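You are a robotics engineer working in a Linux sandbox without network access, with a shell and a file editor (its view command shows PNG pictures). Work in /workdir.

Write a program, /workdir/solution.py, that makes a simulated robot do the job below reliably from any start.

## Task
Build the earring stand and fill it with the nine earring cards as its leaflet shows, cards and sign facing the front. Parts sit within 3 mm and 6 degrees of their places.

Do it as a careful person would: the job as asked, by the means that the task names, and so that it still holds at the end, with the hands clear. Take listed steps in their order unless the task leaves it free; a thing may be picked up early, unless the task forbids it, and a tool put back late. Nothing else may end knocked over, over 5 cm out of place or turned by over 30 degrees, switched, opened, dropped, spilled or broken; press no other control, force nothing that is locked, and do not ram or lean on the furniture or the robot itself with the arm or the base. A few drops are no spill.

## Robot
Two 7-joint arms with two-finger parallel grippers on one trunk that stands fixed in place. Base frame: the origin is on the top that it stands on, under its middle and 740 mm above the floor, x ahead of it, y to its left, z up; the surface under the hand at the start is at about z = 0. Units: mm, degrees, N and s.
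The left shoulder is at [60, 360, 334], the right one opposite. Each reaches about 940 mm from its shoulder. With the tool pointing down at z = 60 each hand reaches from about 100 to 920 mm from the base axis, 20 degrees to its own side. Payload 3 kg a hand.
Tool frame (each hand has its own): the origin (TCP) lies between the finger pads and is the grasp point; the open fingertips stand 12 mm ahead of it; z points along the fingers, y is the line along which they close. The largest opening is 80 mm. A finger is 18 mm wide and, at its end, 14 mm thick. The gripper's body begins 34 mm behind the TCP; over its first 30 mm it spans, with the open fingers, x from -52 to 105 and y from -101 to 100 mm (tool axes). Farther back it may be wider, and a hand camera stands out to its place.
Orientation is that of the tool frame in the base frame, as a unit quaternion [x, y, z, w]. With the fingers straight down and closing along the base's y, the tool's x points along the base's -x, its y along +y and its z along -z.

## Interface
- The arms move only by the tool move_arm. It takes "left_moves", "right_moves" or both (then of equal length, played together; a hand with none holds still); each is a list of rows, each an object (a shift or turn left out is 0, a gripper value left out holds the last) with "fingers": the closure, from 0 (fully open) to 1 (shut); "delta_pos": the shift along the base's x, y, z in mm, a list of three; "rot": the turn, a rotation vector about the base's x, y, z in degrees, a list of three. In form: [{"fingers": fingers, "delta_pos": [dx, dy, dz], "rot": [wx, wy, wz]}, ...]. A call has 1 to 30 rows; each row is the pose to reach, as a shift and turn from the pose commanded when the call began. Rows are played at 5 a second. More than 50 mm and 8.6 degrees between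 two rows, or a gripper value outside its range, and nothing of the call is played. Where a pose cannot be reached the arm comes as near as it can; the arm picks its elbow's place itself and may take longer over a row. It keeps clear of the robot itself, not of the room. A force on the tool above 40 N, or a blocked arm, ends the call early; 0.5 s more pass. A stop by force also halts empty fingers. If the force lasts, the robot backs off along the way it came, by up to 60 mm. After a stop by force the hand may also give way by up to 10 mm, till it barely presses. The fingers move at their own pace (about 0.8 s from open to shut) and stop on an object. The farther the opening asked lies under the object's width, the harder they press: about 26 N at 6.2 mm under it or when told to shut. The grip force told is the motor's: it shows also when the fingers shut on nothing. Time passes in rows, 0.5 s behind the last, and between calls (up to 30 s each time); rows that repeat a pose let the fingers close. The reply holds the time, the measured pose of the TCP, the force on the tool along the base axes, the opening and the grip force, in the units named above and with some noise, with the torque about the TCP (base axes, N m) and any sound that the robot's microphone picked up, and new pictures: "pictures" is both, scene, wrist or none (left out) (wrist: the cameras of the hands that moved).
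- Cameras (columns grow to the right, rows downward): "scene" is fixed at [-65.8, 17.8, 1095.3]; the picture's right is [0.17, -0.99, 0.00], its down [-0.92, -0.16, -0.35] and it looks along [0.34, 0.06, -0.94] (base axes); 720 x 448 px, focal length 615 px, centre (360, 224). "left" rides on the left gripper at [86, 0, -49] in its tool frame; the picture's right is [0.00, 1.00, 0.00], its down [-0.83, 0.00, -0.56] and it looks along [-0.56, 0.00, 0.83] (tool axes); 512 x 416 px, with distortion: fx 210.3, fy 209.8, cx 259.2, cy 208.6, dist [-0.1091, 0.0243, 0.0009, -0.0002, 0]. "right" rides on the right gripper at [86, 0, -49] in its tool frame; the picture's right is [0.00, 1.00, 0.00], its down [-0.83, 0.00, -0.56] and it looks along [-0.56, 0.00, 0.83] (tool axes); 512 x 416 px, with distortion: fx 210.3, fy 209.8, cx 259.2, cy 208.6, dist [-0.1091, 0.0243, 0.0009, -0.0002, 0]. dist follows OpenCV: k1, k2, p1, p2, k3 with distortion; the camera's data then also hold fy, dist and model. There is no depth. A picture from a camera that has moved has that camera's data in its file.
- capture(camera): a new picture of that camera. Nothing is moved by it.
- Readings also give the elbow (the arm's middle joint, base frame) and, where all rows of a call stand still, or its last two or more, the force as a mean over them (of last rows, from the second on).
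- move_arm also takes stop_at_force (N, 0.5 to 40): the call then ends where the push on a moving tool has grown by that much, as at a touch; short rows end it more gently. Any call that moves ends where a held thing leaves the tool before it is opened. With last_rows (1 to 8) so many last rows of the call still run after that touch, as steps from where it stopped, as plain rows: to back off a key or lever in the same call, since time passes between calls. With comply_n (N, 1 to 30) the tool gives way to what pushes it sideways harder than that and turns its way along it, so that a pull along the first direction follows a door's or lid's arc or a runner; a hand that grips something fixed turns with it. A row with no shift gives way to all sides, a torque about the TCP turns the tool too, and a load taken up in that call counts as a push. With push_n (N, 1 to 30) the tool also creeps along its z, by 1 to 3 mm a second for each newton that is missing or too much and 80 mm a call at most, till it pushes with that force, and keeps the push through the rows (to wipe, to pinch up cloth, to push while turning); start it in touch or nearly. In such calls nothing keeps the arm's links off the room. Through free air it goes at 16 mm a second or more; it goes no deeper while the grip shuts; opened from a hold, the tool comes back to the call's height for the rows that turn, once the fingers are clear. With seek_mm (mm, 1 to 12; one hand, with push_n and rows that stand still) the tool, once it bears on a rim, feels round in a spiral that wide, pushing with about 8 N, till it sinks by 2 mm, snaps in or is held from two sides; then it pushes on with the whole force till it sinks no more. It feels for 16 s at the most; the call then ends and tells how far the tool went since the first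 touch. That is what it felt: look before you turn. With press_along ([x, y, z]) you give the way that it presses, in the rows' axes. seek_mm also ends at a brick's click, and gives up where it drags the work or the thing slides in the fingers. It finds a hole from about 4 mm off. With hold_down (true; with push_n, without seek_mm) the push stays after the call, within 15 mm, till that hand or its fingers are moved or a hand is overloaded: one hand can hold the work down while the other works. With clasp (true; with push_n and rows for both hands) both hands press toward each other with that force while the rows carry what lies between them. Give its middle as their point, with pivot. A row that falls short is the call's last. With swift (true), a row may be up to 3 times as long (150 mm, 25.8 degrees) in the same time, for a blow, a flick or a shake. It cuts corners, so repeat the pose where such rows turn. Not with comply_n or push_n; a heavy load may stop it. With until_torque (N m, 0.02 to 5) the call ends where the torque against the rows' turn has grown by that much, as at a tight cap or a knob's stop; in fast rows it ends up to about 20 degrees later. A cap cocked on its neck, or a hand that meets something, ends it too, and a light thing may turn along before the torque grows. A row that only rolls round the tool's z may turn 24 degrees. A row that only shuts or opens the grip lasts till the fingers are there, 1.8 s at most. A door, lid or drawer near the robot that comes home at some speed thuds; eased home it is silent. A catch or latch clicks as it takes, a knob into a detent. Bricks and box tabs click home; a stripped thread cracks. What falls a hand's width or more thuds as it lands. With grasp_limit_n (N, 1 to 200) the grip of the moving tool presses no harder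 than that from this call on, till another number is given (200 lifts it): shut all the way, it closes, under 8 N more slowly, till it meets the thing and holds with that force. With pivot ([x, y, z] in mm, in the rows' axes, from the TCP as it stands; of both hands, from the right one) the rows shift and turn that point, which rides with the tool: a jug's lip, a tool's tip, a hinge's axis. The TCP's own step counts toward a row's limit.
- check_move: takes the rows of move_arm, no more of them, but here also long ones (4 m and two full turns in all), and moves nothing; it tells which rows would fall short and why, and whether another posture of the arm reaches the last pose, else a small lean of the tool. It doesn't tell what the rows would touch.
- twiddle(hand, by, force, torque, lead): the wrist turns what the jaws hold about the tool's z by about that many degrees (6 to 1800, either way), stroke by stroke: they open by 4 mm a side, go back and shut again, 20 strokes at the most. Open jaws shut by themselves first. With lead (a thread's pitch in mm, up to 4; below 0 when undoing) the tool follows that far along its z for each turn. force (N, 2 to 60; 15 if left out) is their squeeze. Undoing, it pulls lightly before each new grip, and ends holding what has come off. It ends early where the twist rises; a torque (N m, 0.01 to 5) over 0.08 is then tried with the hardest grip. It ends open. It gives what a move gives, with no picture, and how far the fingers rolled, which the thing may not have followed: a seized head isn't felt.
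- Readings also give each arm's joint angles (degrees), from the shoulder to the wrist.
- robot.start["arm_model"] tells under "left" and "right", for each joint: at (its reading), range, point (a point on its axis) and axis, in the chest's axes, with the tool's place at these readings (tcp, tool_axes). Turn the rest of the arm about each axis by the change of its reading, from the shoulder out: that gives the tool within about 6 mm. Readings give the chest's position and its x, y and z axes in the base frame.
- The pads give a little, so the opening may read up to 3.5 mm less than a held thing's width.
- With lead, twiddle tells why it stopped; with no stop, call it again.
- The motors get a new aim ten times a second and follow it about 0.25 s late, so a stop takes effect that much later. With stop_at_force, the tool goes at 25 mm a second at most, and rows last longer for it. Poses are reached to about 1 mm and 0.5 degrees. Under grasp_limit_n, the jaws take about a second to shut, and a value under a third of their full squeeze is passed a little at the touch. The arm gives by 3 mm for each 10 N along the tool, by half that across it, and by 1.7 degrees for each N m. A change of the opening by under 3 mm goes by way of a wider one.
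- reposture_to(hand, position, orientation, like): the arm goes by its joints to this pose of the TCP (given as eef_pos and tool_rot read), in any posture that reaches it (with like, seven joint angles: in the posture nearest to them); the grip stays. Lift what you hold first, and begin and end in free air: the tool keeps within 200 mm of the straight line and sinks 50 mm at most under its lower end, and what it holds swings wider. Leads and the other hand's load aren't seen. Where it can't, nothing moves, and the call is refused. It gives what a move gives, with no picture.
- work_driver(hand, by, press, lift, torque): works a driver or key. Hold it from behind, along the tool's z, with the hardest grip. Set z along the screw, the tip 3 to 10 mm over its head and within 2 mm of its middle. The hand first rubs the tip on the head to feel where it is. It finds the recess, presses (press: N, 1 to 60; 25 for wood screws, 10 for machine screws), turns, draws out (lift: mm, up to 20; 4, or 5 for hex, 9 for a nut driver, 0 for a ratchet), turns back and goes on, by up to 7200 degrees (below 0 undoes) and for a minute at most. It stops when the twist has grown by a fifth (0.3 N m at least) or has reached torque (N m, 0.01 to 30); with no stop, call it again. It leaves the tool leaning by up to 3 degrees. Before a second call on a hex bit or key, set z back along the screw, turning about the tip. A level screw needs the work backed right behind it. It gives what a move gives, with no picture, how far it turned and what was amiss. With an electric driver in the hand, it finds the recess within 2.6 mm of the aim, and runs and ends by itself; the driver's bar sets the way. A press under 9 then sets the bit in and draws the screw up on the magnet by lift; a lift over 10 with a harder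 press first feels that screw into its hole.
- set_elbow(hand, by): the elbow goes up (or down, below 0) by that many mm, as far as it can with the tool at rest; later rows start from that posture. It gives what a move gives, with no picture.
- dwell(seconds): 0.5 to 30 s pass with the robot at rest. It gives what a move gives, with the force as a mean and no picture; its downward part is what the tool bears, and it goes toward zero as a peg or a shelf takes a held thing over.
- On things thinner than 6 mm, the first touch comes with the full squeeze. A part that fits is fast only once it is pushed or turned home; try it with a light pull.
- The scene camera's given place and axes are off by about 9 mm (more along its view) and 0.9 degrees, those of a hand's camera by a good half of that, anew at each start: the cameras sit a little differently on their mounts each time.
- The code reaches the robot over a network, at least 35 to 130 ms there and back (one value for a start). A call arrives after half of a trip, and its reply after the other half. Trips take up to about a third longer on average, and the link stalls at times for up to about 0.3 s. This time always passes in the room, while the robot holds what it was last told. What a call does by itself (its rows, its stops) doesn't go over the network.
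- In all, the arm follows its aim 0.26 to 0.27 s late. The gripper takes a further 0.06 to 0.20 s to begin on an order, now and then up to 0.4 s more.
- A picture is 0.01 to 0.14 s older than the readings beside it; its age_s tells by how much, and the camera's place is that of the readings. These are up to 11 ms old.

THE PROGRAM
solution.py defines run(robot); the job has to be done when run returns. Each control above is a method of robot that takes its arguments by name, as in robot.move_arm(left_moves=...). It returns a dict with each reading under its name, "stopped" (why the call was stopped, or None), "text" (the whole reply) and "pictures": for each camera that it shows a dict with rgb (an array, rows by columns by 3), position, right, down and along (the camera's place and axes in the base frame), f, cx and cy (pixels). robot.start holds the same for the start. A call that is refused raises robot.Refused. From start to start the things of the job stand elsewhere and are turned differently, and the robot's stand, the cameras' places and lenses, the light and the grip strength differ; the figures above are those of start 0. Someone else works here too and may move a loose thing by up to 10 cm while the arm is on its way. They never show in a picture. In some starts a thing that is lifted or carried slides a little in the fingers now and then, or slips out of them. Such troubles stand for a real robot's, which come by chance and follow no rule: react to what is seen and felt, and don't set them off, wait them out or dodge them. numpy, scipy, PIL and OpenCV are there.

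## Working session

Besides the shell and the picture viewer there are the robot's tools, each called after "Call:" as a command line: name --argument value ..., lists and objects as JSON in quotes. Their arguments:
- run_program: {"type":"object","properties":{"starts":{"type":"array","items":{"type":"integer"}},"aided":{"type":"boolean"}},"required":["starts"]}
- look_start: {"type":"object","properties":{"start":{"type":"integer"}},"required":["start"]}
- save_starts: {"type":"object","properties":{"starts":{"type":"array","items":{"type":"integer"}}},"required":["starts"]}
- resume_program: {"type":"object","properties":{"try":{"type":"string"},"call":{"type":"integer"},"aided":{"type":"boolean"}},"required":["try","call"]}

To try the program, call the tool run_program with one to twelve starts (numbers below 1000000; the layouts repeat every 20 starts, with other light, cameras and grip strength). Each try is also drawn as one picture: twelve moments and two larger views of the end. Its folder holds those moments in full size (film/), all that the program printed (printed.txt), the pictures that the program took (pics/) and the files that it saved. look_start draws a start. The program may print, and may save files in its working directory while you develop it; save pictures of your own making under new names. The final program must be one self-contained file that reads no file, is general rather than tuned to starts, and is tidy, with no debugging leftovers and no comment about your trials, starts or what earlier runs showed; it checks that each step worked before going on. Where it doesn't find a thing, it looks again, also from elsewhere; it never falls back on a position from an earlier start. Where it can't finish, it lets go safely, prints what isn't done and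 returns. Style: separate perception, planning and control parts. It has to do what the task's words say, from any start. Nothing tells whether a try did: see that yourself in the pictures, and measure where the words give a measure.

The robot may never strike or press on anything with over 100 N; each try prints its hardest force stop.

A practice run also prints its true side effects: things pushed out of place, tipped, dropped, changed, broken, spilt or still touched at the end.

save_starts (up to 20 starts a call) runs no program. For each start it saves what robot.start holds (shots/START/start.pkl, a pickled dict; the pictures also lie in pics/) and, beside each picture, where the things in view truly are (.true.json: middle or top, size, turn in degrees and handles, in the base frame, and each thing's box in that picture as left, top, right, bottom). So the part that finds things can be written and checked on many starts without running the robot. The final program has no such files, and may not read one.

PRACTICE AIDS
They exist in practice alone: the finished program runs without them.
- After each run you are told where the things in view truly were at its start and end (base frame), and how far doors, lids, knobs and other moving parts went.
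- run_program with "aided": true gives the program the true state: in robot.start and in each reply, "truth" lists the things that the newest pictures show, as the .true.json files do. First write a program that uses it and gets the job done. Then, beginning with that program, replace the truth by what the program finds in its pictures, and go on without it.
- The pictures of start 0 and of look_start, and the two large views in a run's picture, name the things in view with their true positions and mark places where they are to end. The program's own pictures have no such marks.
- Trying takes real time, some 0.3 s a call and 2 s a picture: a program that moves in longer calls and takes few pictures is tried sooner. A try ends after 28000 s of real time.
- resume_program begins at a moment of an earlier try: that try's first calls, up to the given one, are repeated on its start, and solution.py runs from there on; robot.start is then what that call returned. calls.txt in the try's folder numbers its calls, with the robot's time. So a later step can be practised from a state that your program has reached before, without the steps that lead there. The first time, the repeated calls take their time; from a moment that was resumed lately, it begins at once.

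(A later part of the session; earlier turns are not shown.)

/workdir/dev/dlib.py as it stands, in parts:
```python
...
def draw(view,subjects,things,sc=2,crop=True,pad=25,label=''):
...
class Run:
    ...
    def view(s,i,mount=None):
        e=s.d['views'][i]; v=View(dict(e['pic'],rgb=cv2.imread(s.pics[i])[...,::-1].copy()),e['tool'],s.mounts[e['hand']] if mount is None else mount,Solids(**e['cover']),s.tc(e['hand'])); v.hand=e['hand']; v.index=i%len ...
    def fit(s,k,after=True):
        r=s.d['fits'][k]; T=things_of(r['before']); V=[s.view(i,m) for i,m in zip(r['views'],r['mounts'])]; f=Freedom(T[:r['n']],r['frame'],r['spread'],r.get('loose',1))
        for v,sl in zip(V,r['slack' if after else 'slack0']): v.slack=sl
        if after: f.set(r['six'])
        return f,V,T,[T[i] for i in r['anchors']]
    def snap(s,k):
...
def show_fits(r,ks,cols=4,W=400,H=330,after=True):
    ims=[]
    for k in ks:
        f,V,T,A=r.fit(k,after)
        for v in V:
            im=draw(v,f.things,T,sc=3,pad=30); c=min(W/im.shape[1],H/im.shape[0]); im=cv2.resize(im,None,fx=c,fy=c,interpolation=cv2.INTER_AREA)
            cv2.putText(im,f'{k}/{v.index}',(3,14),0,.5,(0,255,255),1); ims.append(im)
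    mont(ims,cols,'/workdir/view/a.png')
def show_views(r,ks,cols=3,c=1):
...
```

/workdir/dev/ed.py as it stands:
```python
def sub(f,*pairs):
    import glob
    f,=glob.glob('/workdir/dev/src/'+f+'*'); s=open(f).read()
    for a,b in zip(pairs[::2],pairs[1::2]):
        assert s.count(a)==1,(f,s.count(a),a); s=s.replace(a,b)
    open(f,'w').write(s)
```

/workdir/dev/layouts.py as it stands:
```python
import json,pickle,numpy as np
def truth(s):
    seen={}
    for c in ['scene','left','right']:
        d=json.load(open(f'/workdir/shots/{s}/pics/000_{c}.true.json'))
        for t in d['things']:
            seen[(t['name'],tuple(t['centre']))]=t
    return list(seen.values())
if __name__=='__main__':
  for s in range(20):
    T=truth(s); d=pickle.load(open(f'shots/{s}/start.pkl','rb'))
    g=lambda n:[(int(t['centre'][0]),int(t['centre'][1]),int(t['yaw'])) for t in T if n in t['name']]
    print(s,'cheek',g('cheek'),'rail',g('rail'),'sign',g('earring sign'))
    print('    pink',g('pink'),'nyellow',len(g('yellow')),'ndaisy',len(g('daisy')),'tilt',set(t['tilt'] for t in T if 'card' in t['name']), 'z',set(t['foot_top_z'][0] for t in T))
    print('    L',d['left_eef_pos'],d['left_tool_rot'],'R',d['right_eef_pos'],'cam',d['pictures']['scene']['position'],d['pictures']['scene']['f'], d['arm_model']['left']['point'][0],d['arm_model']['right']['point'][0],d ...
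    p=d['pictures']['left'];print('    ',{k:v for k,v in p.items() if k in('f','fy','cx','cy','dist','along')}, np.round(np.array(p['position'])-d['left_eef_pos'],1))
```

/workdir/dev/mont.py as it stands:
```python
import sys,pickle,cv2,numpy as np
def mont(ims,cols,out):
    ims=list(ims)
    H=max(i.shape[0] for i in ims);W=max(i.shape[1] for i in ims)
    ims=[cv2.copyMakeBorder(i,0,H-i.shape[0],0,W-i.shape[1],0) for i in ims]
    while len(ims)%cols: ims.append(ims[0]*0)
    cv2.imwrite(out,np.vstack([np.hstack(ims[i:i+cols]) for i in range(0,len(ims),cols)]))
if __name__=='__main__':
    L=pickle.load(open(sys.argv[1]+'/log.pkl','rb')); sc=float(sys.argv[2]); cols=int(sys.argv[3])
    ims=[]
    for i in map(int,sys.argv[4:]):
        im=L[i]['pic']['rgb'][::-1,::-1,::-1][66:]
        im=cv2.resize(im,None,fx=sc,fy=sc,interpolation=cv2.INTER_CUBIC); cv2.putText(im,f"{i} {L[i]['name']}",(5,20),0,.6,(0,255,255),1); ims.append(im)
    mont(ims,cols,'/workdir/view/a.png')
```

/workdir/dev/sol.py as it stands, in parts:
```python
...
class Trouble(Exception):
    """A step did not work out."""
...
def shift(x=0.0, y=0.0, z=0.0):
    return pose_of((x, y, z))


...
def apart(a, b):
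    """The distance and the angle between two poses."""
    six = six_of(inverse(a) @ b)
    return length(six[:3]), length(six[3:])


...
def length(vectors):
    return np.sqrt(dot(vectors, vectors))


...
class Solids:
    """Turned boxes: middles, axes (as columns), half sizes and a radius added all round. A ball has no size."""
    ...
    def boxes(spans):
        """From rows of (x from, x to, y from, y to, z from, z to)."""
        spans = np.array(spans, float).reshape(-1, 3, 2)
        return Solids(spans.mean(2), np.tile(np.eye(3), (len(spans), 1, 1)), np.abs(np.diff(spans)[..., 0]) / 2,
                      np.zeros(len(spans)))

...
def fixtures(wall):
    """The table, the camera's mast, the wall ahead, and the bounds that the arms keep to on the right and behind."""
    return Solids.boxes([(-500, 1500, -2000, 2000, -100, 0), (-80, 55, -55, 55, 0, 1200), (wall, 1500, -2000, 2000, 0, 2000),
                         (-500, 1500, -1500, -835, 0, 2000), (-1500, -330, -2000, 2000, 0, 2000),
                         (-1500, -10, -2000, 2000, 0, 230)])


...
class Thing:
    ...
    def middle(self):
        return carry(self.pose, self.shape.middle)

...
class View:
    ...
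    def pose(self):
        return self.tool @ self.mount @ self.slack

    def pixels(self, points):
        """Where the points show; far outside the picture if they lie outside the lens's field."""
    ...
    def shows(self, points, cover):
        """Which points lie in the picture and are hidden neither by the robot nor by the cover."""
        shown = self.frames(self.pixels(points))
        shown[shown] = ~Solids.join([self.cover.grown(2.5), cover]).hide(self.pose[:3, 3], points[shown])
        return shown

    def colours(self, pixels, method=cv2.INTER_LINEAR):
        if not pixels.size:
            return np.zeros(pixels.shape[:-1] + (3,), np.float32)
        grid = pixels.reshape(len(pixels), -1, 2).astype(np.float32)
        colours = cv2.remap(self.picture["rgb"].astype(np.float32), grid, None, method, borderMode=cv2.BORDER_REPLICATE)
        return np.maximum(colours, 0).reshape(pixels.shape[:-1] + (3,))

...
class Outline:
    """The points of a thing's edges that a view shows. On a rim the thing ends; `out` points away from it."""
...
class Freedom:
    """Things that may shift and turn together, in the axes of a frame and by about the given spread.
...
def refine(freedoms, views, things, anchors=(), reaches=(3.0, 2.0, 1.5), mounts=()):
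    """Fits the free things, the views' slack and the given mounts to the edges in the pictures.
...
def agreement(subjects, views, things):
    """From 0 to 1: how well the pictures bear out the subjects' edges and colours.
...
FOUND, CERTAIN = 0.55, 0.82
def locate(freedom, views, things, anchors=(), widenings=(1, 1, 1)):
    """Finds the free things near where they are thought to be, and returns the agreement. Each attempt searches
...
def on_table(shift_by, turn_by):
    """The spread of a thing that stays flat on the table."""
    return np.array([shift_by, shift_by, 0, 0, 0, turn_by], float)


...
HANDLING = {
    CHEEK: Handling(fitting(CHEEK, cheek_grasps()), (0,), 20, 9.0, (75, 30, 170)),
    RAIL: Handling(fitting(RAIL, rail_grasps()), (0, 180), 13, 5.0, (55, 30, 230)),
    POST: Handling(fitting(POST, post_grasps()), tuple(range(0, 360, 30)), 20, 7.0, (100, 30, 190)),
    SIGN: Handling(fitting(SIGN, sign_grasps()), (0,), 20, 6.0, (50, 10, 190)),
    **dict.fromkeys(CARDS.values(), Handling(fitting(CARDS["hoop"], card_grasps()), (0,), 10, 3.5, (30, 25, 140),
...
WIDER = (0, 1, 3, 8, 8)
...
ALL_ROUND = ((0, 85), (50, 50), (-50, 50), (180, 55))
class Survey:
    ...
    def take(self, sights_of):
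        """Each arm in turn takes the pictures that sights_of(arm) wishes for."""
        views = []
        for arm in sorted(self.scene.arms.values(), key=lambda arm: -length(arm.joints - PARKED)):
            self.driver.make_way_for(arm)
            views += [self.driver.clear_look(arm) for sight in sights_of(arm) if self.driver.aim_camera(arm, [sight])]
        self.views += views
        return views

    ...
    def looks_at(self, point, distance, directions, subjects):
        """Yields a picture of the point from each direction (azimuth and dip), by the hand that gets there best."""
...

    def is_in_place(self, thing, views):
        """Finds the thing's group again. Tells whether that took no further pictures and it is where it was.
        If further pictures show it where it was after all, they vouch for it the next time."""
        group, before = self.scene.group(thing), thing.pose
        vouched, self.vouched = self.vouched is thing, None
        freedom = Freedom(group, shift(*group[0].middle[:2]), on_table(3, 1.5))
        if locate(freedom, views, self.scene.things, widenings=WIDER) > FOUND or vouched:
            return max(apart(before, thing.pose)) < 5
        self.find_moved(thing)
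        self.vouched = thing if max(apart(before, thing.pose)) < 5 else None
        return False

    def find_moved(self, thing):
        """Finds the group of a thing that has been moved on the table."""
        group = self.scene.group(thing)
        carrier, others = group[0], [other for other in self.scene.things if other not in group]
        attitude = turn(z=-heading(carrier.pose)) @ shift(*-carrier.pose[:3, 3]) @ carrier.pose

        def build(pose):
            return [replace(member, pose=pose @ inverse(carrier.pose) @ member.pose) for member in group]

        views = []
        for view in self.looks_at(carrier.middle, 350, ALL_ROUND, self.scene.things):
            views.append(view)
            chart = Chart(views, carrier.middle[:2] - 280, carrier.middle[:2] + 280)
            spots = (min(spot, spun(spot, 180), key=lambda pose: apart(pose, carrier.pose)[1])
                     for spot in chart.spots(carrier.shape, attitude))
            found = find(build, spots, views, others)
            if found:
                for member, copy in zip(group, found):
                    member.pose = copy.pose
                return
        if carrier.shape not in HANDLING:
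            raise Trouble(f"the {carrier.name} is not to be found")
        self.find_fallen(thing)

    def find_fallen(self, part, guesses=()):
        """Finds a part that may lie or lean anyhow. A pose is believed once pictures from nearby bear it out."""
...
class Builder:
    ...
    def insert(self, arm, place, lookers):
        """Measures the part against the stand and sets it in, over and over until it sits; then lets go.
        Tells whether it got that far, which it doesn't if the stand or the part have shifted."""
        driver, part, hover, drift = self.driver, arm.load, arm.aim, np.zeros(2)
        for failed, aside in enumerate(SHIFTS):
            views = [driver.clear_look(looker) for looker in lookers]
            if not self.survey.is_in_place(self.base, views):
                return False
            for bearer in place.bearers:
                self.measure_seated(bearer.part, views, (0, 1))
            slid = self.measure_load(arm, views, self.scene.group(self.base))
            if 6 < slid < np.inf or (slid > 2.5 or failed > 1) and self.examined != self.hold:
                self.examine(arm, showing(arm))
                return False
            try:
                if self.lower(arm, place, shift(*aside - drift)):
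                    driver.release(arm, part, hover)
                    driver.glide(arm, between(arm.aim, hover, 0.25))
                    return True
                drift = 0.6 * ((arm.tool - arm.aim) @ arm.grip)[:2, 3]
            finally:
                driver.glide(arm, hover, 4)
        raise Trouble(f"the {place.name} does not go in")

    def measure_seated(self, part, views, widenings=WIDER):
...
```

View /workdir/runs/046_start142/film.png

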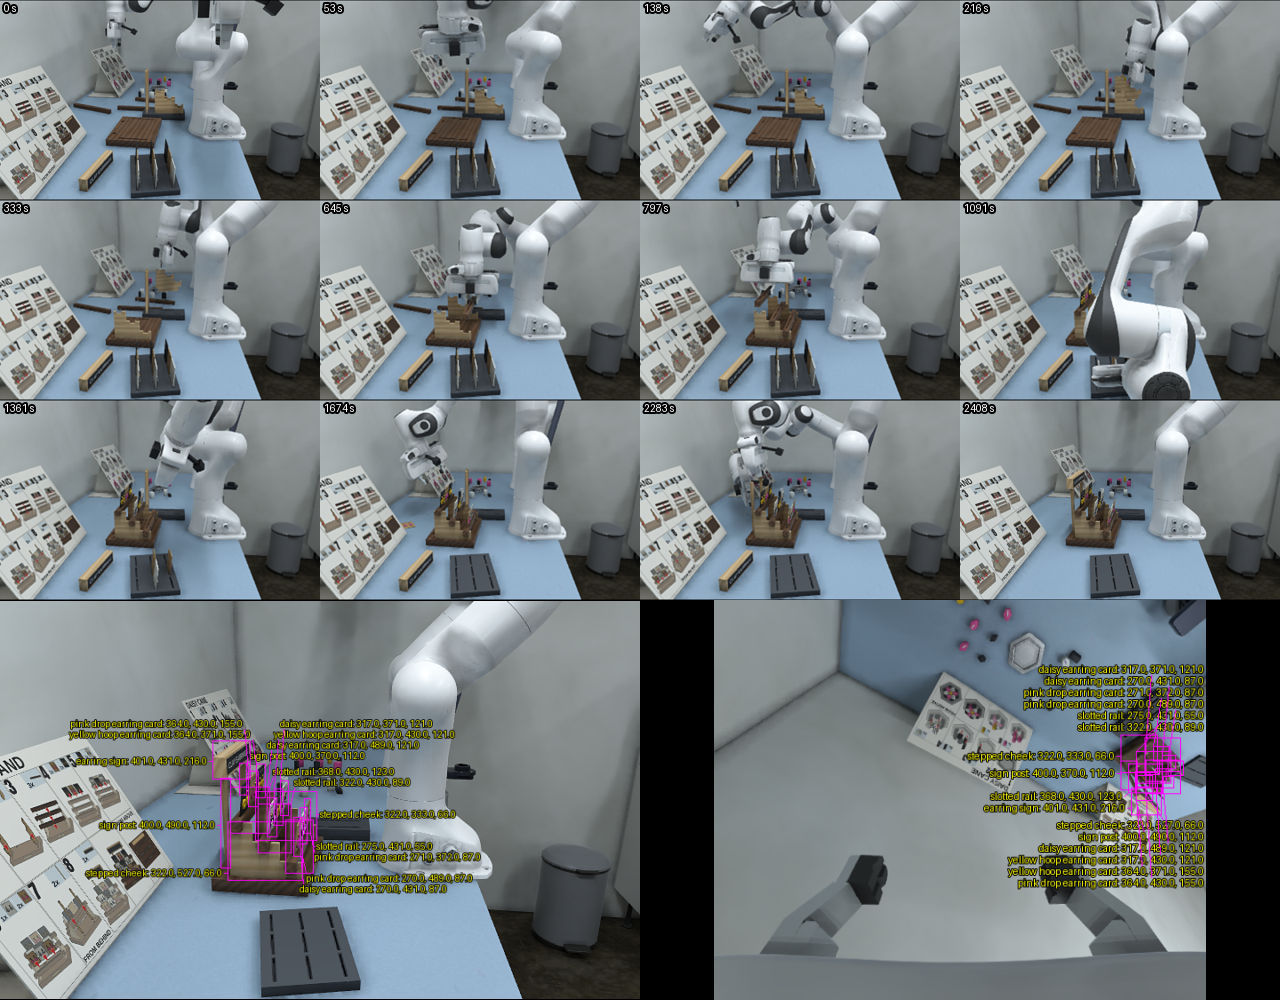

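```bash
cd /workdir && cat > dev/t43.py <<'E'
# orthophotos of a stretch of the table over time
from dlib import *
r=Run(sys.argv[1]); x0,x1,y0,y1=map(float,sys.argv[2:6]); c=float(sys.argv[6]); pick=list(map(int,sys.argv[7:]))
G=np.stack(np.meshgrid(np.arange(x1,x0,-c),np.arange(y1,y0,-c),[0.],indexing='ij'),-1)[:,:,0]; ims=[]; good=[]
for i in pick or range(len(r.pics)):
    e=r.d['views'][i]; v=r.view(i); s=v.shows(G[::20,::20].reshape(-1,3),Solids.boxes([])).mean()
    if pick or s>.6 and length(v.pose[:3,3]-G.mean((0,1)))<650: good.append(i)
print(good)
for i in good[::len(good)//20+1]:
    v=r.view(i); im=np.clip(v.colours(v.pixels(G))[...,::-1]*(150/np.exp(v.table_colour[1])),0,255).astype('u1').copy()
    cv2.putText(im,'%d c%d'%(i,r.d['views'][i]['call']),(3,14),0,.5,(0,0,255),1); ims.append(im)
mont(ims,max(1,1500//ims[0].shape[1]),'/workdir/view/a.png')
E
dev/py dev/t43.py 46_142 150 560 -350 100 1.5; dev/py - <<'E'
import sys; sys.path.insert(0,'dev')
from dlib import *
sc,_,_=Run('46_142').snap(0)
print(np.c_[sc.fixtures.middle[6:,:2],sc.fixtures.half[6:,:2]].round().tolist())
E
```

```text
[1, 2, 3, 5, 6, 9, 26, 33, 35, 37, 38, 39, 40, 41, 42, 43, 45, 47, 48, 49, 68, 87, 109, 112, 115, 127, 129, 141, 144, 147, 169, 174]
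[[274.0, -366.0, 20.0, 20.0], [274.0, -436.0, 12.0, 13.0], [274.0, -136.0, 14.0, 19.0], [276.0, -67.0, 13.0, 10.0], [330.0, -248.0, 55.0, 62.0], [314.0, -500.0, 14.0, 18.0], [345.0, -434.0, 22.0, 24.0], [345.0, -66.0, 16.0, 14.0], [345.0, -366.0, 13.0, 14.0], [345.0, -136.0, 10.0, 13.0], [414.0, -433.0, 19.0, 22.0], [414.0, -134.0, 16.0, 18.0], [414.0, -367.0, 10.0, 16.0], [416.0, -67.0, 8.0, 13.0]]
```

View /workdir/view/a.png

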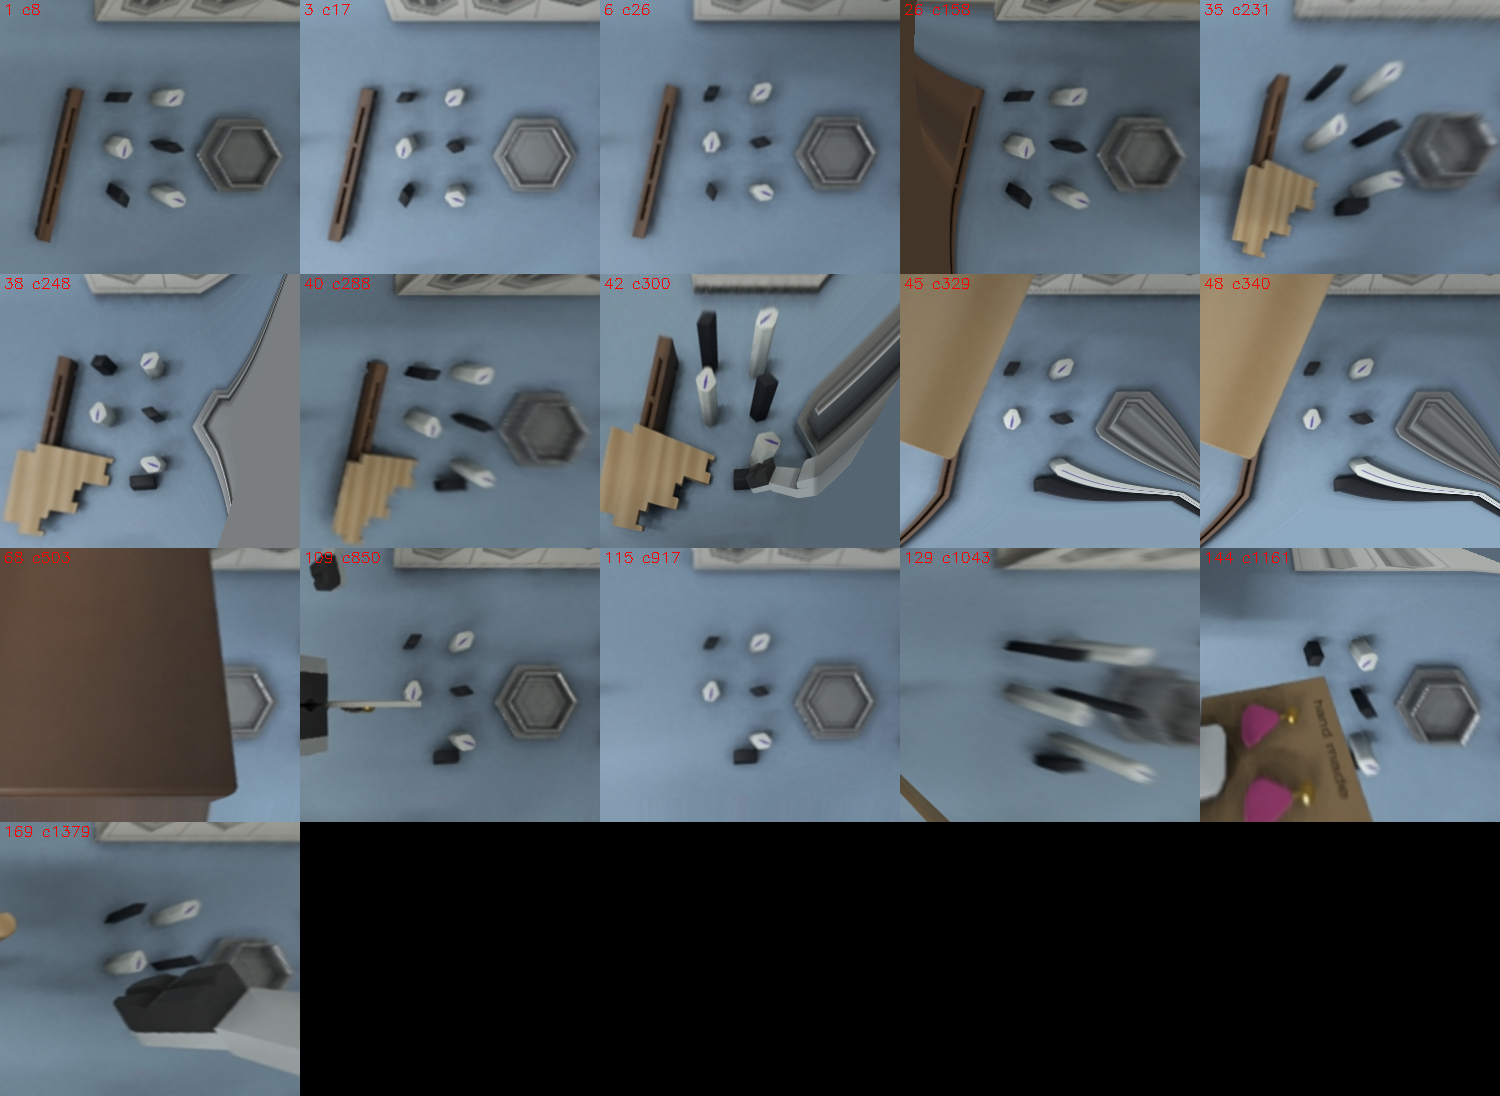

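```bash
cd /workdir && awk '/^== right cheek/{f=1} /^== inspect/{f=0} f' runs/046_start138/dbg.txt | cut -c1-170 | head -50; grep -n "calib\|base \[" runs/046_start138/dbg.txt | sed -n '20,34p' | cut -c1-150
```

```text
== right cheek call 82 t 127 snap 0
 FETCH cheek [233.74 -181.72 6. ] right grasp [43. 1. 101.] [0. -1. 0.] w41.2 r0 cost 1.7 [37. 40. 25. 127. -38. 112. 3.] call 82 t 127 snap 1
 fit49 parts block [17] [0.17 0.89 0. 0. 0. 0.09] agree 0.95 doubt 0.74
 glide 95 r togo [-0.15 -0.03 -0.21] off [0.15 0.03 0.21] [-0.12 0.23 -0.13] F [-0.1, -0.1, 0.9] w 61.0
 glide 96 r togo [-0.23 0.41 -0.2 ] off [0.23 -0.41 0.2 ] [-0.12 0.23 -0.13] F [0.3, 1.1, 0.8] w 61.0
 grip 40.7 F [0.3, -0.5, 0.1] [0.01, 0.01, -0.01]
 DELIVER right 3 cost 0.3 [58. 40. -0. 110. -36. 115. -17.] call 98 t 156 snap 2
 glide 101 r togo [-0.16 0.15 -0.1 ] off [0.16 -0.15 0.1 ] [-0. 0.23 -0. ] F [0.0, 0.4, -0.2] w 40.7
 fit50 base [18, 19] [0.13 13.25 0. -0. -0. 0.13] agree 0.80 doubt 1.51
 DELIVER right 3 cost 0.2 [63. 42. -4. 107. -34. 115. -19.] call 114 t 179 snap 3
 glide 124 r togo [-0.12 0.68 -0.4 ] off [0.12 -0.68 0.4 ] [-0.06 0.17 -0.19] F [-0.3, -0.1, -0.6] w 40.7
 fit51 base [20, 21] [0.21 -0.66 -0. -0. 0. -0.04] agree 0.64 doubt 1.34
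 fit52 cheek [20, 21] [0. -0.09 0.13 0.02 0.22 0.17] agree 0.95 doubt 0.72
 glide 138 r togo [0.03 0.01 -0.1 ] off [-0.03 -0.01 0.1 ] [-0.11 0.06 -0.07] F [-0.4, 0.9, -0.7] w 40.7
 glide 139 r TOUCH togo [-0.07 -0.29 -21.6 ] off [0.07 0.29 0. ] [-0. 0. 0.] F [-0.7, -0.2, 1.2] w 40.7
 meanF r [-0.44 -0.27 3.86]
 FEEL [-0.85 -0.52 0. ]
 glide 144 r TOUCH togo [0.13 0.05 -21.5 ] off [-0.13 -0.05 0. ] [0. -0. 0.] F [-1.0, 0.3, 1.2] w 40.7
 meanF r [-0.31 0.06 3.75]
 FEEL [-0. 0. 0.]
 LOWER False h 20.0
 fit53 base [22, 23] [0.01 -0.02 -0. -0. 0. 0.01] agree 0.63 doubt 1.34
 fit54 cheek [22, 23] [0.04 -0.04 0.11 -0.06 0.08 0.02] agree 0.95 doubt 0.71
 glide 153 r togo [-0.38 0.36 0.06] off [0.38 -0.36 -0.06] [0.27 0.04 -0.14] F [0.7, 0.3, -1.8] w 40.7
 glide 154 r TOUCH togo [-0.38 -0.04 -21.64] off [0.38 0.04 -0. ] [0. 0. -0.] F [0.6, -0.2, 1.4] w 40.7
 meanF r [-0.46 -0.12 3.56]
 FEEL [-0. -0. 0.]
 LOWER False h 21.0
 fit55 base [24, 25] [0.02 0.01 -0. -0. 0. -0.02] agree 0.62 doubt 1.34
 fit56 cheek [24, 25] [0.04 -0.1 -0.04 -0.04 -0.07 -0.1 ] agree 0.95 doubt 0.72
NOTE examine right call 162 t 241 snap 4
 fit57 cheek [26, 27] [0.14 0.14 0.22 -0.05 -0.05 0.09] agree 0.93 doubt 0.85
 DELIVER right 3 cost 0.4 [63. 41. -4. 107. -34. 115. -19.] call 184 t 269 snap 5
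 glide 195 r togo [0.14 0.19 -0.3 ] off [-0.14 -0.19 0.3 ] [0.23 0.11 -0.2 ] F [0.2, 0.4, 0.2] w 40.7
 fit58 base [28, 29] [-0.1 -0.09 -0. -0. -0. -0.02] agree 0.63 doubt 1.33
 fit59 cheek [28, 29] [-0.17 -0.06 -0.13 0.06 0.1 -0.01] agree 0.94 doubt 0.72
 glide 209 r togo [-0.14 0.15 -0.64] off [0.14 -0.15 0.64] [0.06 -0.06 -0.25] F [0.0, -0.3, -1.3] w 40.7
 glide 210 r TOUCH togo [-0.54 -0.05 -21.64] off [0.54 0.05 -0. ] [-0. -0. 0.] F [0.6, 0.0, 1.2] w 40.7
 meanF r [-0.14 0.01 3.8 ]
 FEEL [-0. 0. 0.]
 LOWER False h 20.2
 fit60 base [30, 31] [0.03 -0.06 -0. -0. 0. -0.01] agree 0.61 doubt 1.37
 fit61 cheek [30, 31] [-0.08 -0.07 0.04 -0.04 -0.02 -0.04] agree 0.95 doubt 0.72
 glide 219 r togo [-0.51 0.24 0.24] off [0.51 -0.24 -0.24] [0.02 -0.08 0.12] F [0.1, -0.6, -0.7] w 40.7
 glide 220 r TOUCH togo [-0.31 0.04 -21.56] off [0.31 -0.04 -0. ] [0. 0. 0.] F [0.0, 0.0, 1.1] w 40.7
 meanF r [1.2 0.29 4.08]
 FEEL [0.97 0.23 0. ]
 glide 225 r TOUCH togo [-0.62 0.11 -21.46] off [0.62 -0.11 -0. ] [-0. 0. -0.] F [0.3, 0.5, 0.5] w 40.7
 meanF r [-0.19 0.38 3.99]
 FEEL [-0. 0. 0.]
20: fit18 base [1] [-0.7 1.63 -2.43 -0.18 0.2 0.05] agree 0.64 doubt 2.03
21: fit19 base [0] [1.36 1.23 -1.05 0.04 -0.08 -0.43] agree 0.65 doubt 6.20
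22: fit20 base [2] [0.13 -0.37 -0.06 -0.05 0.09 -0.16] agree 0.84 doubt 4.28
23: flips base [9, 3, 1, 2] [3.42 -1.38] 
35: fit32 base [14] [-0.18 -0.04 -0.1 0.12 -0.22 0.02] agree 0.96 doubt 0.99
36: fit33 base [11] [-1.16 0.16 -0.4 0.01 -0.27 -0.09] agree 0.97 doubt 0.99
37: fit34 base [13] [0.18 0.86 0.23 -0.08 0.04 0.08] agree 0.96 doubt 1.05
38: fit35 base [15] [2.62 0.22 -0.53 -0.3 0.68 -0.12] agree 0.91 doubt 1.14
39: fit36 base [10] [3.42 0.23 -0.52 0.15 0.9 0.05] agree 0.86 doubt 1.16
40: fit37 base [12] [-0.3 0.62 0.66 -0.24 -0.06 -0.14] agree 0.97 doubt 1.05
41: fit38 base [5] [0.03 -0.09 0.03 0.06 -0.04 0.04] agree 0.97 doubt 1.59
42: fit39 base [4] [-0.07 0.16 0.16 0.07 -0.04 0.02] agree 0.97 doubt 1.55
43: fit40 base [8] [0.14 0.01 0.01 -0.07 0.05 0.05] agree 0.97 doubt 1.61
44: fit41 base [7] [-0.31 0. -0.1 -0.03 -0.07 -0.05] agree 0.97 doubt 1.60
45: fit42 base [6] [0.06 -0.04 -0.1 0. -0. -0. ] agree 0.97 doubt 1.73
```

```bash
cd /workdir && dev/py - <<'E'
import sys; sys.path.insert(0,'dev')
from dlib import *
r=Run('46_138'); ims=[]
for k,after in ((50,False),(50,True),(51,True)):
    f,V,T,A=r.fit(k,after)
    if not after: refine([f],V,T); print(f.six,agreement(f.things,V,T))
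    print([round(float(agreement(f.things,[v],T)),2) for v in V],[int(Outline(f.things[0],v,T).rim.sum()) for v in V])
    ims+=[draw(v,f.things,T,sc=1,crop=False,label=f'{k} {after}') for v in V]
mont(ims[::2]+ims[1::2],3,'/workdir/view/a.png')
E
```

```text
[ 0.03  0.49 -0.    0.    0.    0.05] 0.7239432935203826
[0.38, 0.72] [3, 75]
[0.0, 0.8] [0, 61]
[0.0, 0.66] [3, 95]
```

View /workdir/view/a.png

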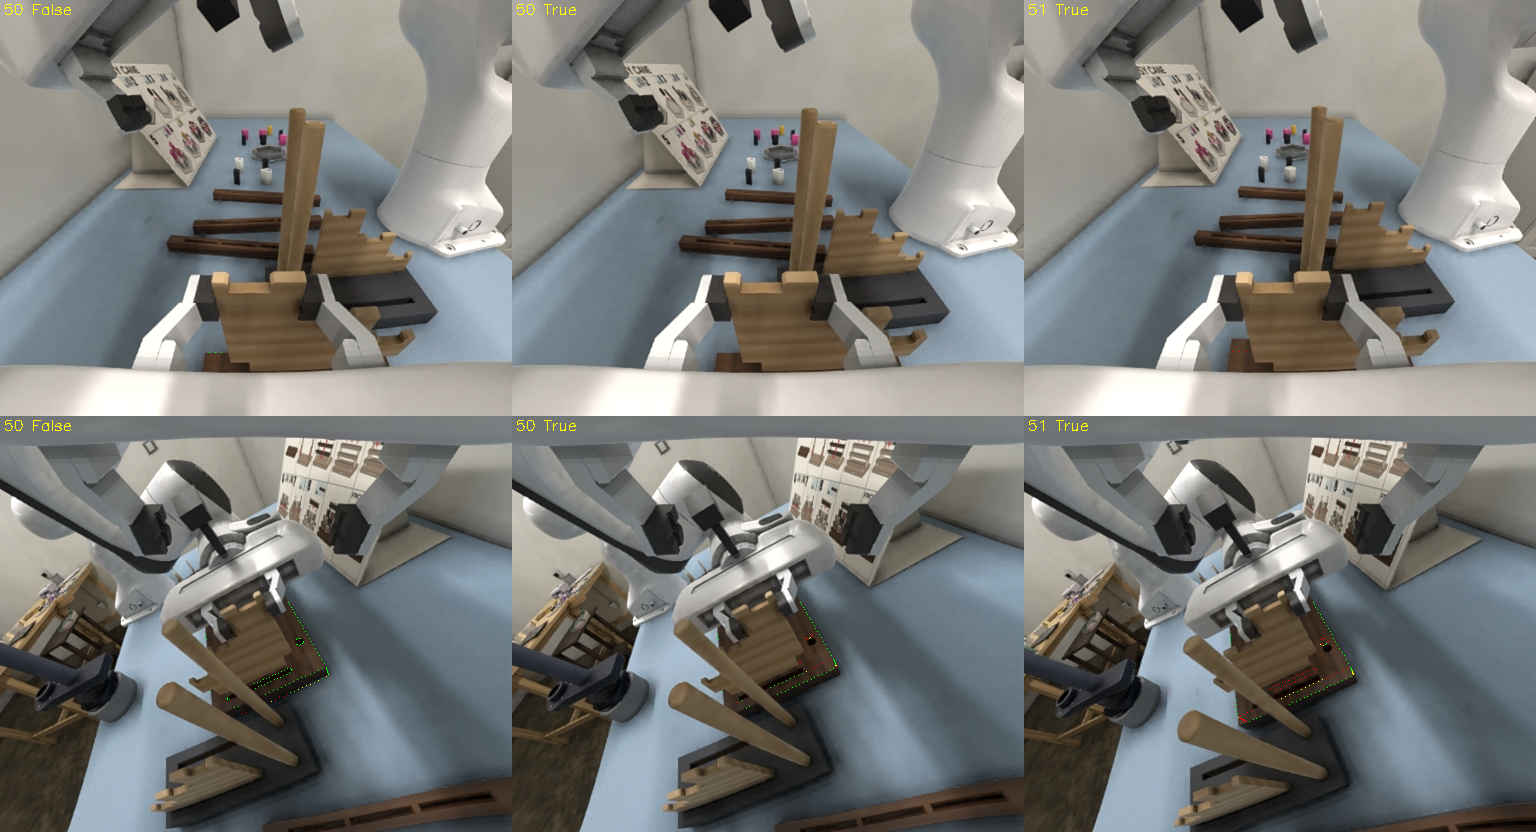

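```bash
cd /workdir && dev/py - <<'E'
import sys; sys.path.insert(0,'dev')
from ed import sub
sub('50','''    def is_in_place(self, thing, views):
        """Finds the thing's group again. Tells whether that took no further pictures and it is where it was.
        If further pictures show it where it was after all, they vouch for it the next time."""
        group, before = self.scene.group(thing), thing.pose
        vouched, self.vouched = self.vouched is thing, None
        freedom = Freedom(group, shift(*group[0].middle[:2]), on_table(3, 1.5))
        if locate(freedom, views, self.scene.things, widenings=WIDER) > FOUND or vouched:
            return max(apart(before, thing.pose)) < 5
        self.find_moved(thing)
        self.vouched = thing if max(apart(before, thing.pose)) < 5 else None
        return False

    def find_moved(self, thing):
        """Finds the group of a thing that has been moved on the table."""
''','''    def refit(self, thing, views, widenings=WIDER):
        """Fits the thing's group, flat on the table, to the pictures. Returns the agreement."""
        group = self.scene.group(thing)
        return locate(Freedom(group, shift(*group[0].middle[:2]), on_table(3, 1.5)), views, self.scene.things, (), widenings)

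    def is_in_place(self, thing, views):
        """Tells whether the pictures show the thing's group where it was. If they don't, it is found in new ones."""
        before, vouched, self.vouched = thing.pose, self.vouched is thing, None
        agreed = self.refit(thing, views, (0,) if vouched else WIDER)
        if vouched or agreed > FOUND and max(apart(before, thing.pose)) < 5:
            return True
        self.look_again(thing, before)
        return False

    def look_again(self, thing, expected):
        """Finds the thing's group in new pictures. If they show it at the expected pose, they vouch for it the next time."""
        self.find_moved(thing)
        self.vouched = thing if max(apart(expected, thing.pose)) < 5 else None

    def find_moved(self, thing):
        """Finds the group of a thing that may have been moved on the table."""
''','''        views = []
        for view in self.looks_at(carrier.middle, 350, ALL_ROUND, self.scene.things):
            views.append(view)
''','''        views, agreed = [], 0
        for view in self.looks_at(carrier.middle, 350, ALL_ROUND, self.scene.things):
            views.append(view)
            if (agreed := self.refit(thing, views)) > CERTAIN:
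                return
''','''        if carrier.shape not in HANDLING:
            raise Trouble(f"the {carrier.name} is not to be found")
        self.find_fallen(thing)
''','''        if carrier.shape in HANDLING:
            self.find_fallen(thing)
        elif agreed < FOUND:
            raise Trouble(f"the {carrier.name} is not to be found")
''')
sub('51','''        raise Trouble(f"the {place.name} does not go in")
''','''        self.survey.look_again(self.base, self.base.pose)
        raise Trouble(f"the {place.name} does not go in")
''')
E
grep -B7 -A3 "fingers missed" runs/046_start134/dbg.txt | cut -c1-190; grep -A8 "NOTE found drop" runs/046_start134/dbg.txt | cut -c1-190; echo; grep -B6 -A1 "fingers met" runs/046_start132/dbg.txt | cut -c1-190; awk '/slipped out/{f=1} /NOTE found/{if(f){print;exit}} f' runs/046_start132/dbg.txt | cut -c1-150
```

```text
 flips daisy card [91, 92] [0.1 -0.02 0. 0. ] 
 holds [0.41 0.35 0.23 -0.15 -6.38 0.33]
== left card on the bottom rail call 858 t 1414 snap 46
 FETCH drop card [233.7 559.97 5. ] left grasp [0. 24. 65.] [0. -0.91 -0.41] w1.5 r0 cost 0.5 [-62. 26. -8. 138. 30. 82. 5.] call 858 t 1414 snap 47
 fit126 card block [93] [-0.29 -0.72 -0. -0. -0. 0.03] agree 0.83 doubt 0.95
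 glide 876 l togo [-0.52 0.98 -1.1 ] off [0.52 -0.98 1.1 ] [-0.26 0.13 0.07] F [-0.1, -0.4, -0.8] w 21.4
 glide 877 l togo [0.47 -0.62 0.5 ] off [-0.47 0.62 -0.5 ] [-0.26 0.13 0.07] F [0.5, 0.2, -0.8] w 21.4
TROUBLE in fetch the fingers missed the drop card snap 48
NOTE find_fallen drop card [230.86 558.79 37.9 ] call 880 t 1452 snap 49
 fit127 drop card [94, 95, 96, 97] [2.47 -1.48 -0.52 0.02 5.37 0.19] agree 0.85 doubt 1.12
 fit128 drop card [94, 95, 96, 97] [0. 0. 0. 0. 0. 0.] agree 0.54 doubt 1.24
NOTE found drop card [233.4 557.9 38. ] x [0.99 0.17 -0.01] z [0.01 0. 1. ] call 918 t 1505 snap 50
NOTE not seated [-41.9 168.34 -49.01 -0.08 0.67 9.41]
 FETCH drop card [322.13 574.39 5. ] left grasp [0. 24. 65.] [0. -0.91 -0.41] w1.5 r0 cost 0.5 [-62. 31. 1. 129. 35. 82. 13.] call 918 t 1505 snap 51
 fit130 card block [101] [0.22 0.32 0. -0. -0. 0.19] agree 0.91 doubt 0.94
 glide 927 l togo [-0.18 0.4 -0.6 ] off [0.18 -0.4 0.6 ] [-0.13 -0.11 -0.06] F [-0.3, -0.4, 0.3] w 21.1
 glide 928 l togo [0.2 -0.3 -0.1] off [-0.2 0.3 0.1] [-0.07 -0.03 -0.1 ] F [0.9, -0.6, -0.6] w 21.1
 grip 1.1 F [0.1, 0.3, 0.4] [-0.02, -0.02, -0.01]
 DELIVER left 3 cost 1.3 [-21. -1. -29. 163. 40. 79. 5.] call 930 t 1527 snap 52
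 glide 932 l togo [-0.09 -1.52 0.59] off [0.09 1.52 -0.59] [0.17 -0.04 -0.07] F [-0.1, -1.5, -0.1] w 1.1

NOTE found cheek [491.9 349.8 3. ] x [0.85 -0.52 0. ] z [0.52 0.85 -0. ] call 421 t 677 snap 18
NOTE not seated [139.12 -34.79 -2.87 -87.69 24.63 -24.73]
 FETCH cheek [460.57 298.67 3.13] left grasp [43. -8. 101.] [0. 0.98 0.17] w41.2 r0 cost 1.9 [23. 31. -18. 139. 5. 7. 61.] call 421 t 677 snap 19
 fit83 cheek [63] [0.11 -0.86 0. 0. 0. 0.06] agree 0.89 doubt 0.66
 glide 428 l togo [-0.8 0.51 -0.25] off [0.8 -0.51 0.25] [-0.14 -0.03 -0.05] F [0.4, 0.0, 0.3] w 61.7
 glide 429 l TOUCH togo [-1.11 0.46 -2.75] off [1.12 -0.46 0. ] [0. 0. 0.] F [-0.4, -0.5, 0.9] w 61.7
TROUBLE in fetch the fingers met something over the cheek snap 20
NOTE look_over call 430 t 696 snap 21
TROUBLE in deliver the cheek slipped out of the fingers snap 5
NOTE find_fallen cheek [422.11 396.79 79.73] call 154 t 245 snap 6
 fit50 cheek [24, 25, 26, 27] [0. 0. 0. 0. 0. 0.] agree 0.31 doubt 1.16
 fit51 cheek [24, 25, 26, 27] [0. 0. 0. 0. 0. 0.] agree 0.11 doubt 0.88
 fit52 cheek [24, 25, 26, 27] [7.94 6.11 12.26 -10.06 -6.6 -0.69] agree 0.94 doubt 0.96
 fit53 cheek [24, 25, 26, 27] [-2.31 -0.85 -1.85 2.97 -0.46 0.54] agree 0.55 doubt 1.51
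 fit54 cheek [24, 25, 26, 27] [0. 0. 0. 0. 0. 0.] agree 0.54 doubt 1.55
 fit55 cheek [24, 25, 26, 27] [0. 0. 0. 0. 0. 0.] agree 0.52 doubt 1.68
 fit56 cheek [24, 25, 26, 27, 28, 29, 30, 31] [0. 0. 0. 0. 0. 0.] agree 0.29 doubt 0.85
 fit57 cheek [24, 25, 26, 27, 28, 29, 30, 31] [0. 0. 0. 0. 0. 0.] agree 0.09 doubt 0.86
 fit58 cheek [24, 25, 26, 27, 28, 29, 30, 31] [-1.02 -1.94 0.53 1.11 -0.14 -1.02] agree 0.93 doubt 0.76
 fit59 cheek [24, 25, 26, 27, 28, 29, 30, 31] [-2.61 -0.43 -2.26 2.36 -0.76 1.38] agree 0.59 doubt 1.15
 fit60 cheek [24, 25, 26, 27, 28, 29, 30, 31] [0. 0. 0. 0. 0. 0.] agree 0.55 doubt 1.17
 fit61 cheek [24, 25, 26, 27, 28, 29, 30, 31] [3.32 0.74 -1.79 3.59 -3.77 2.6 ] agree 0.58 doubt 1.24
 fit62 cheek [24, 25, 26, 27, 28, 29, 30, 31] [-2.88 0.87 -4.28 3.05 -0.33 0.2 ] agree 0.93 doubt 0.77
TROUBLE in find_fallen the cheek is not to be found snap 7
NOTE find_fallen cheek [422.11 396.79 79.73] call 198 t 314 snap 8
 fit63 cheek [32, 33, 34, 35] [0. 0. 0. 0. 0. 0.] agree 0.31 doubt 1.06
 fit64 cheek [32, 33, 34, 35] [0. 0. 0. 0. 0. 0.] agree 0.11 doubt 1.12
 fit65 cheek [32, 33, 34, 35] [0.04 -0.55 0.2 0.85 0.16 -0.27] agree 0.90 doubt 0.85
 fit66 cheek [32, 33, 34, 35] [0. 0. 0. 0. 0. 0.] agree 0.54 doubt 1.29
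 fit67 cheek [32, 33, 34, 35] [1.58 -3.9 2.7 6.02 -2.53 5. ] agree 0.57 doubt 1.32
 fit68 cheek [32, 33, 34, 35] [-2.14 -0.75 -4.21 2.65 -1.64 2.07] agree 0.90 doubt 0.94
 fit69 cheek [36, 37, 38, 32, 33, 34, 35] [-1.47 -0.31 -0.3 -0.04 0.22 -1.66] agree 0.90 doubt 0.50
NOTE found cheek [491.1 389.8 3. ] x [0.85 -0.52 -0. ] z [0.52 0.85 0. ] call 233 t 374 snap 9
```

```bash
cd /workdir; pkill -f t40; tail -n 5 /tmp/a.txt /tmp/b.txt; wc -l dev/src/*.py; diff -r dev/src_046 dev/src
```

```text
==> /tmp/a.txt <==
42_95 15 1 [] 130s
42_96 16 1 [] 116s
42_98 18 1 [] 86s
42_88 8 2 [] 71s
42_89 9 2 [] 87s

==> /tmp/b.txt <==
45_106 6 1 [] 94s
45_107 7 1 [] 112s
45_119 19 1 [] 116s
45_117 17 1 [] 98s
45_100 0 2 [] 88s
   190 dev/src/00_geometry.py
   180 dev/src/10_shapes.py
    94 dev/src/20_views.py
   242 dev/src/21_fit.py
   255 dev/src/22_find.py
   164 dev/src/30_kinematics.py
   201 dev/src/31_routes.py
   132 dev/src/32_grasps.py
    95 dev/src/33_places.py
   295 dev/src/34_transfers.py
   205 dev/src/40_control.py
   174 dev/src/50_survey.py
   301 dev/src/51_build.py
  2528 total
diff -r dev/src_046/50_survey.py dev/src/50_survey.py
72a73,77
>     def refit(self, thing, views, widenings=WIDER):
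>         """Fits the thing's group, flat on the table, to the pictures. Returns the agreement."""
>         group = self.scene.group(thing)
>         return locate(Freedom(group, shift(*group[0].middle[:2]), on_table(3, 1.5)), views, self.scene.things, (), widenings)
> 
74,82c79,84
<         """Finds the thing's group again. Tells whether that took no further pictures and it is where it was.
<         If further pictures show it where it was after all, they vouch for it the next time."""
<         group, before = self.scene.group(thing), thing.pose
<         vouched, self.vouched = self.vouched is thing, None
<         freedom = Freedom(group, shift(*group[0].middle[:2]), on_table(3, 1.5))
<         if locate(freedom, views, self.scene.things, widenings=WIDER) > FOUND or vouched:
<             return max(apart(before, thing.pose)) < 5
<         self.find_moved(thing)
<         self.vouched = thing if max(apart(before, thing.pose)) < 5 else None
---
>         """Tells whether the pictures show the thing's group where it was. If they don't, it is found in new ones."""
>         before, vouched, self.vouched = thing.pose, self.vouched is thing, None
>         agreed = self.refit(thing, views, (0,) if vouched else WIDER)
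>         if vouched or agreed > FOUND and max(apart(before, thing.pose)) < 5:
>             return True
>         self.look_again(thing, before)
84a87,91
>     def look_again(self, thing, expected):
>         """Finds the thing's group in new pictures. If they show it at the expected pose, they vouch for it the next time."""
>         self.find_moved(thing)
>         self.vouched = thing if max(apart(expected, thing.pose)) < 5 else None
> 
86c93
<         """Finds the group of a thing that has been moved on the table."""
---
>         """Finds the group of a thing that may have been moved on the table."""
94c101
<         views = []
---
>         views, agreed = [], 0
96a104,105
>             if (agreed := self.refit(thing, views)) > CERTAIN:
>                 return
105c114,116
<         if carrier.shape not in HANDLING:
---
>         if carrier.shape in HANDLING:
>             self.find_fallen(thing)
>         elif agreed < FOUND:
107d117
<         self.find_fallen(thing)
diff -r dev/src_046/51_build.py dev/src/51_build.py
121a122
>         self.survey.look_again(self.base, self.base.pose)
```

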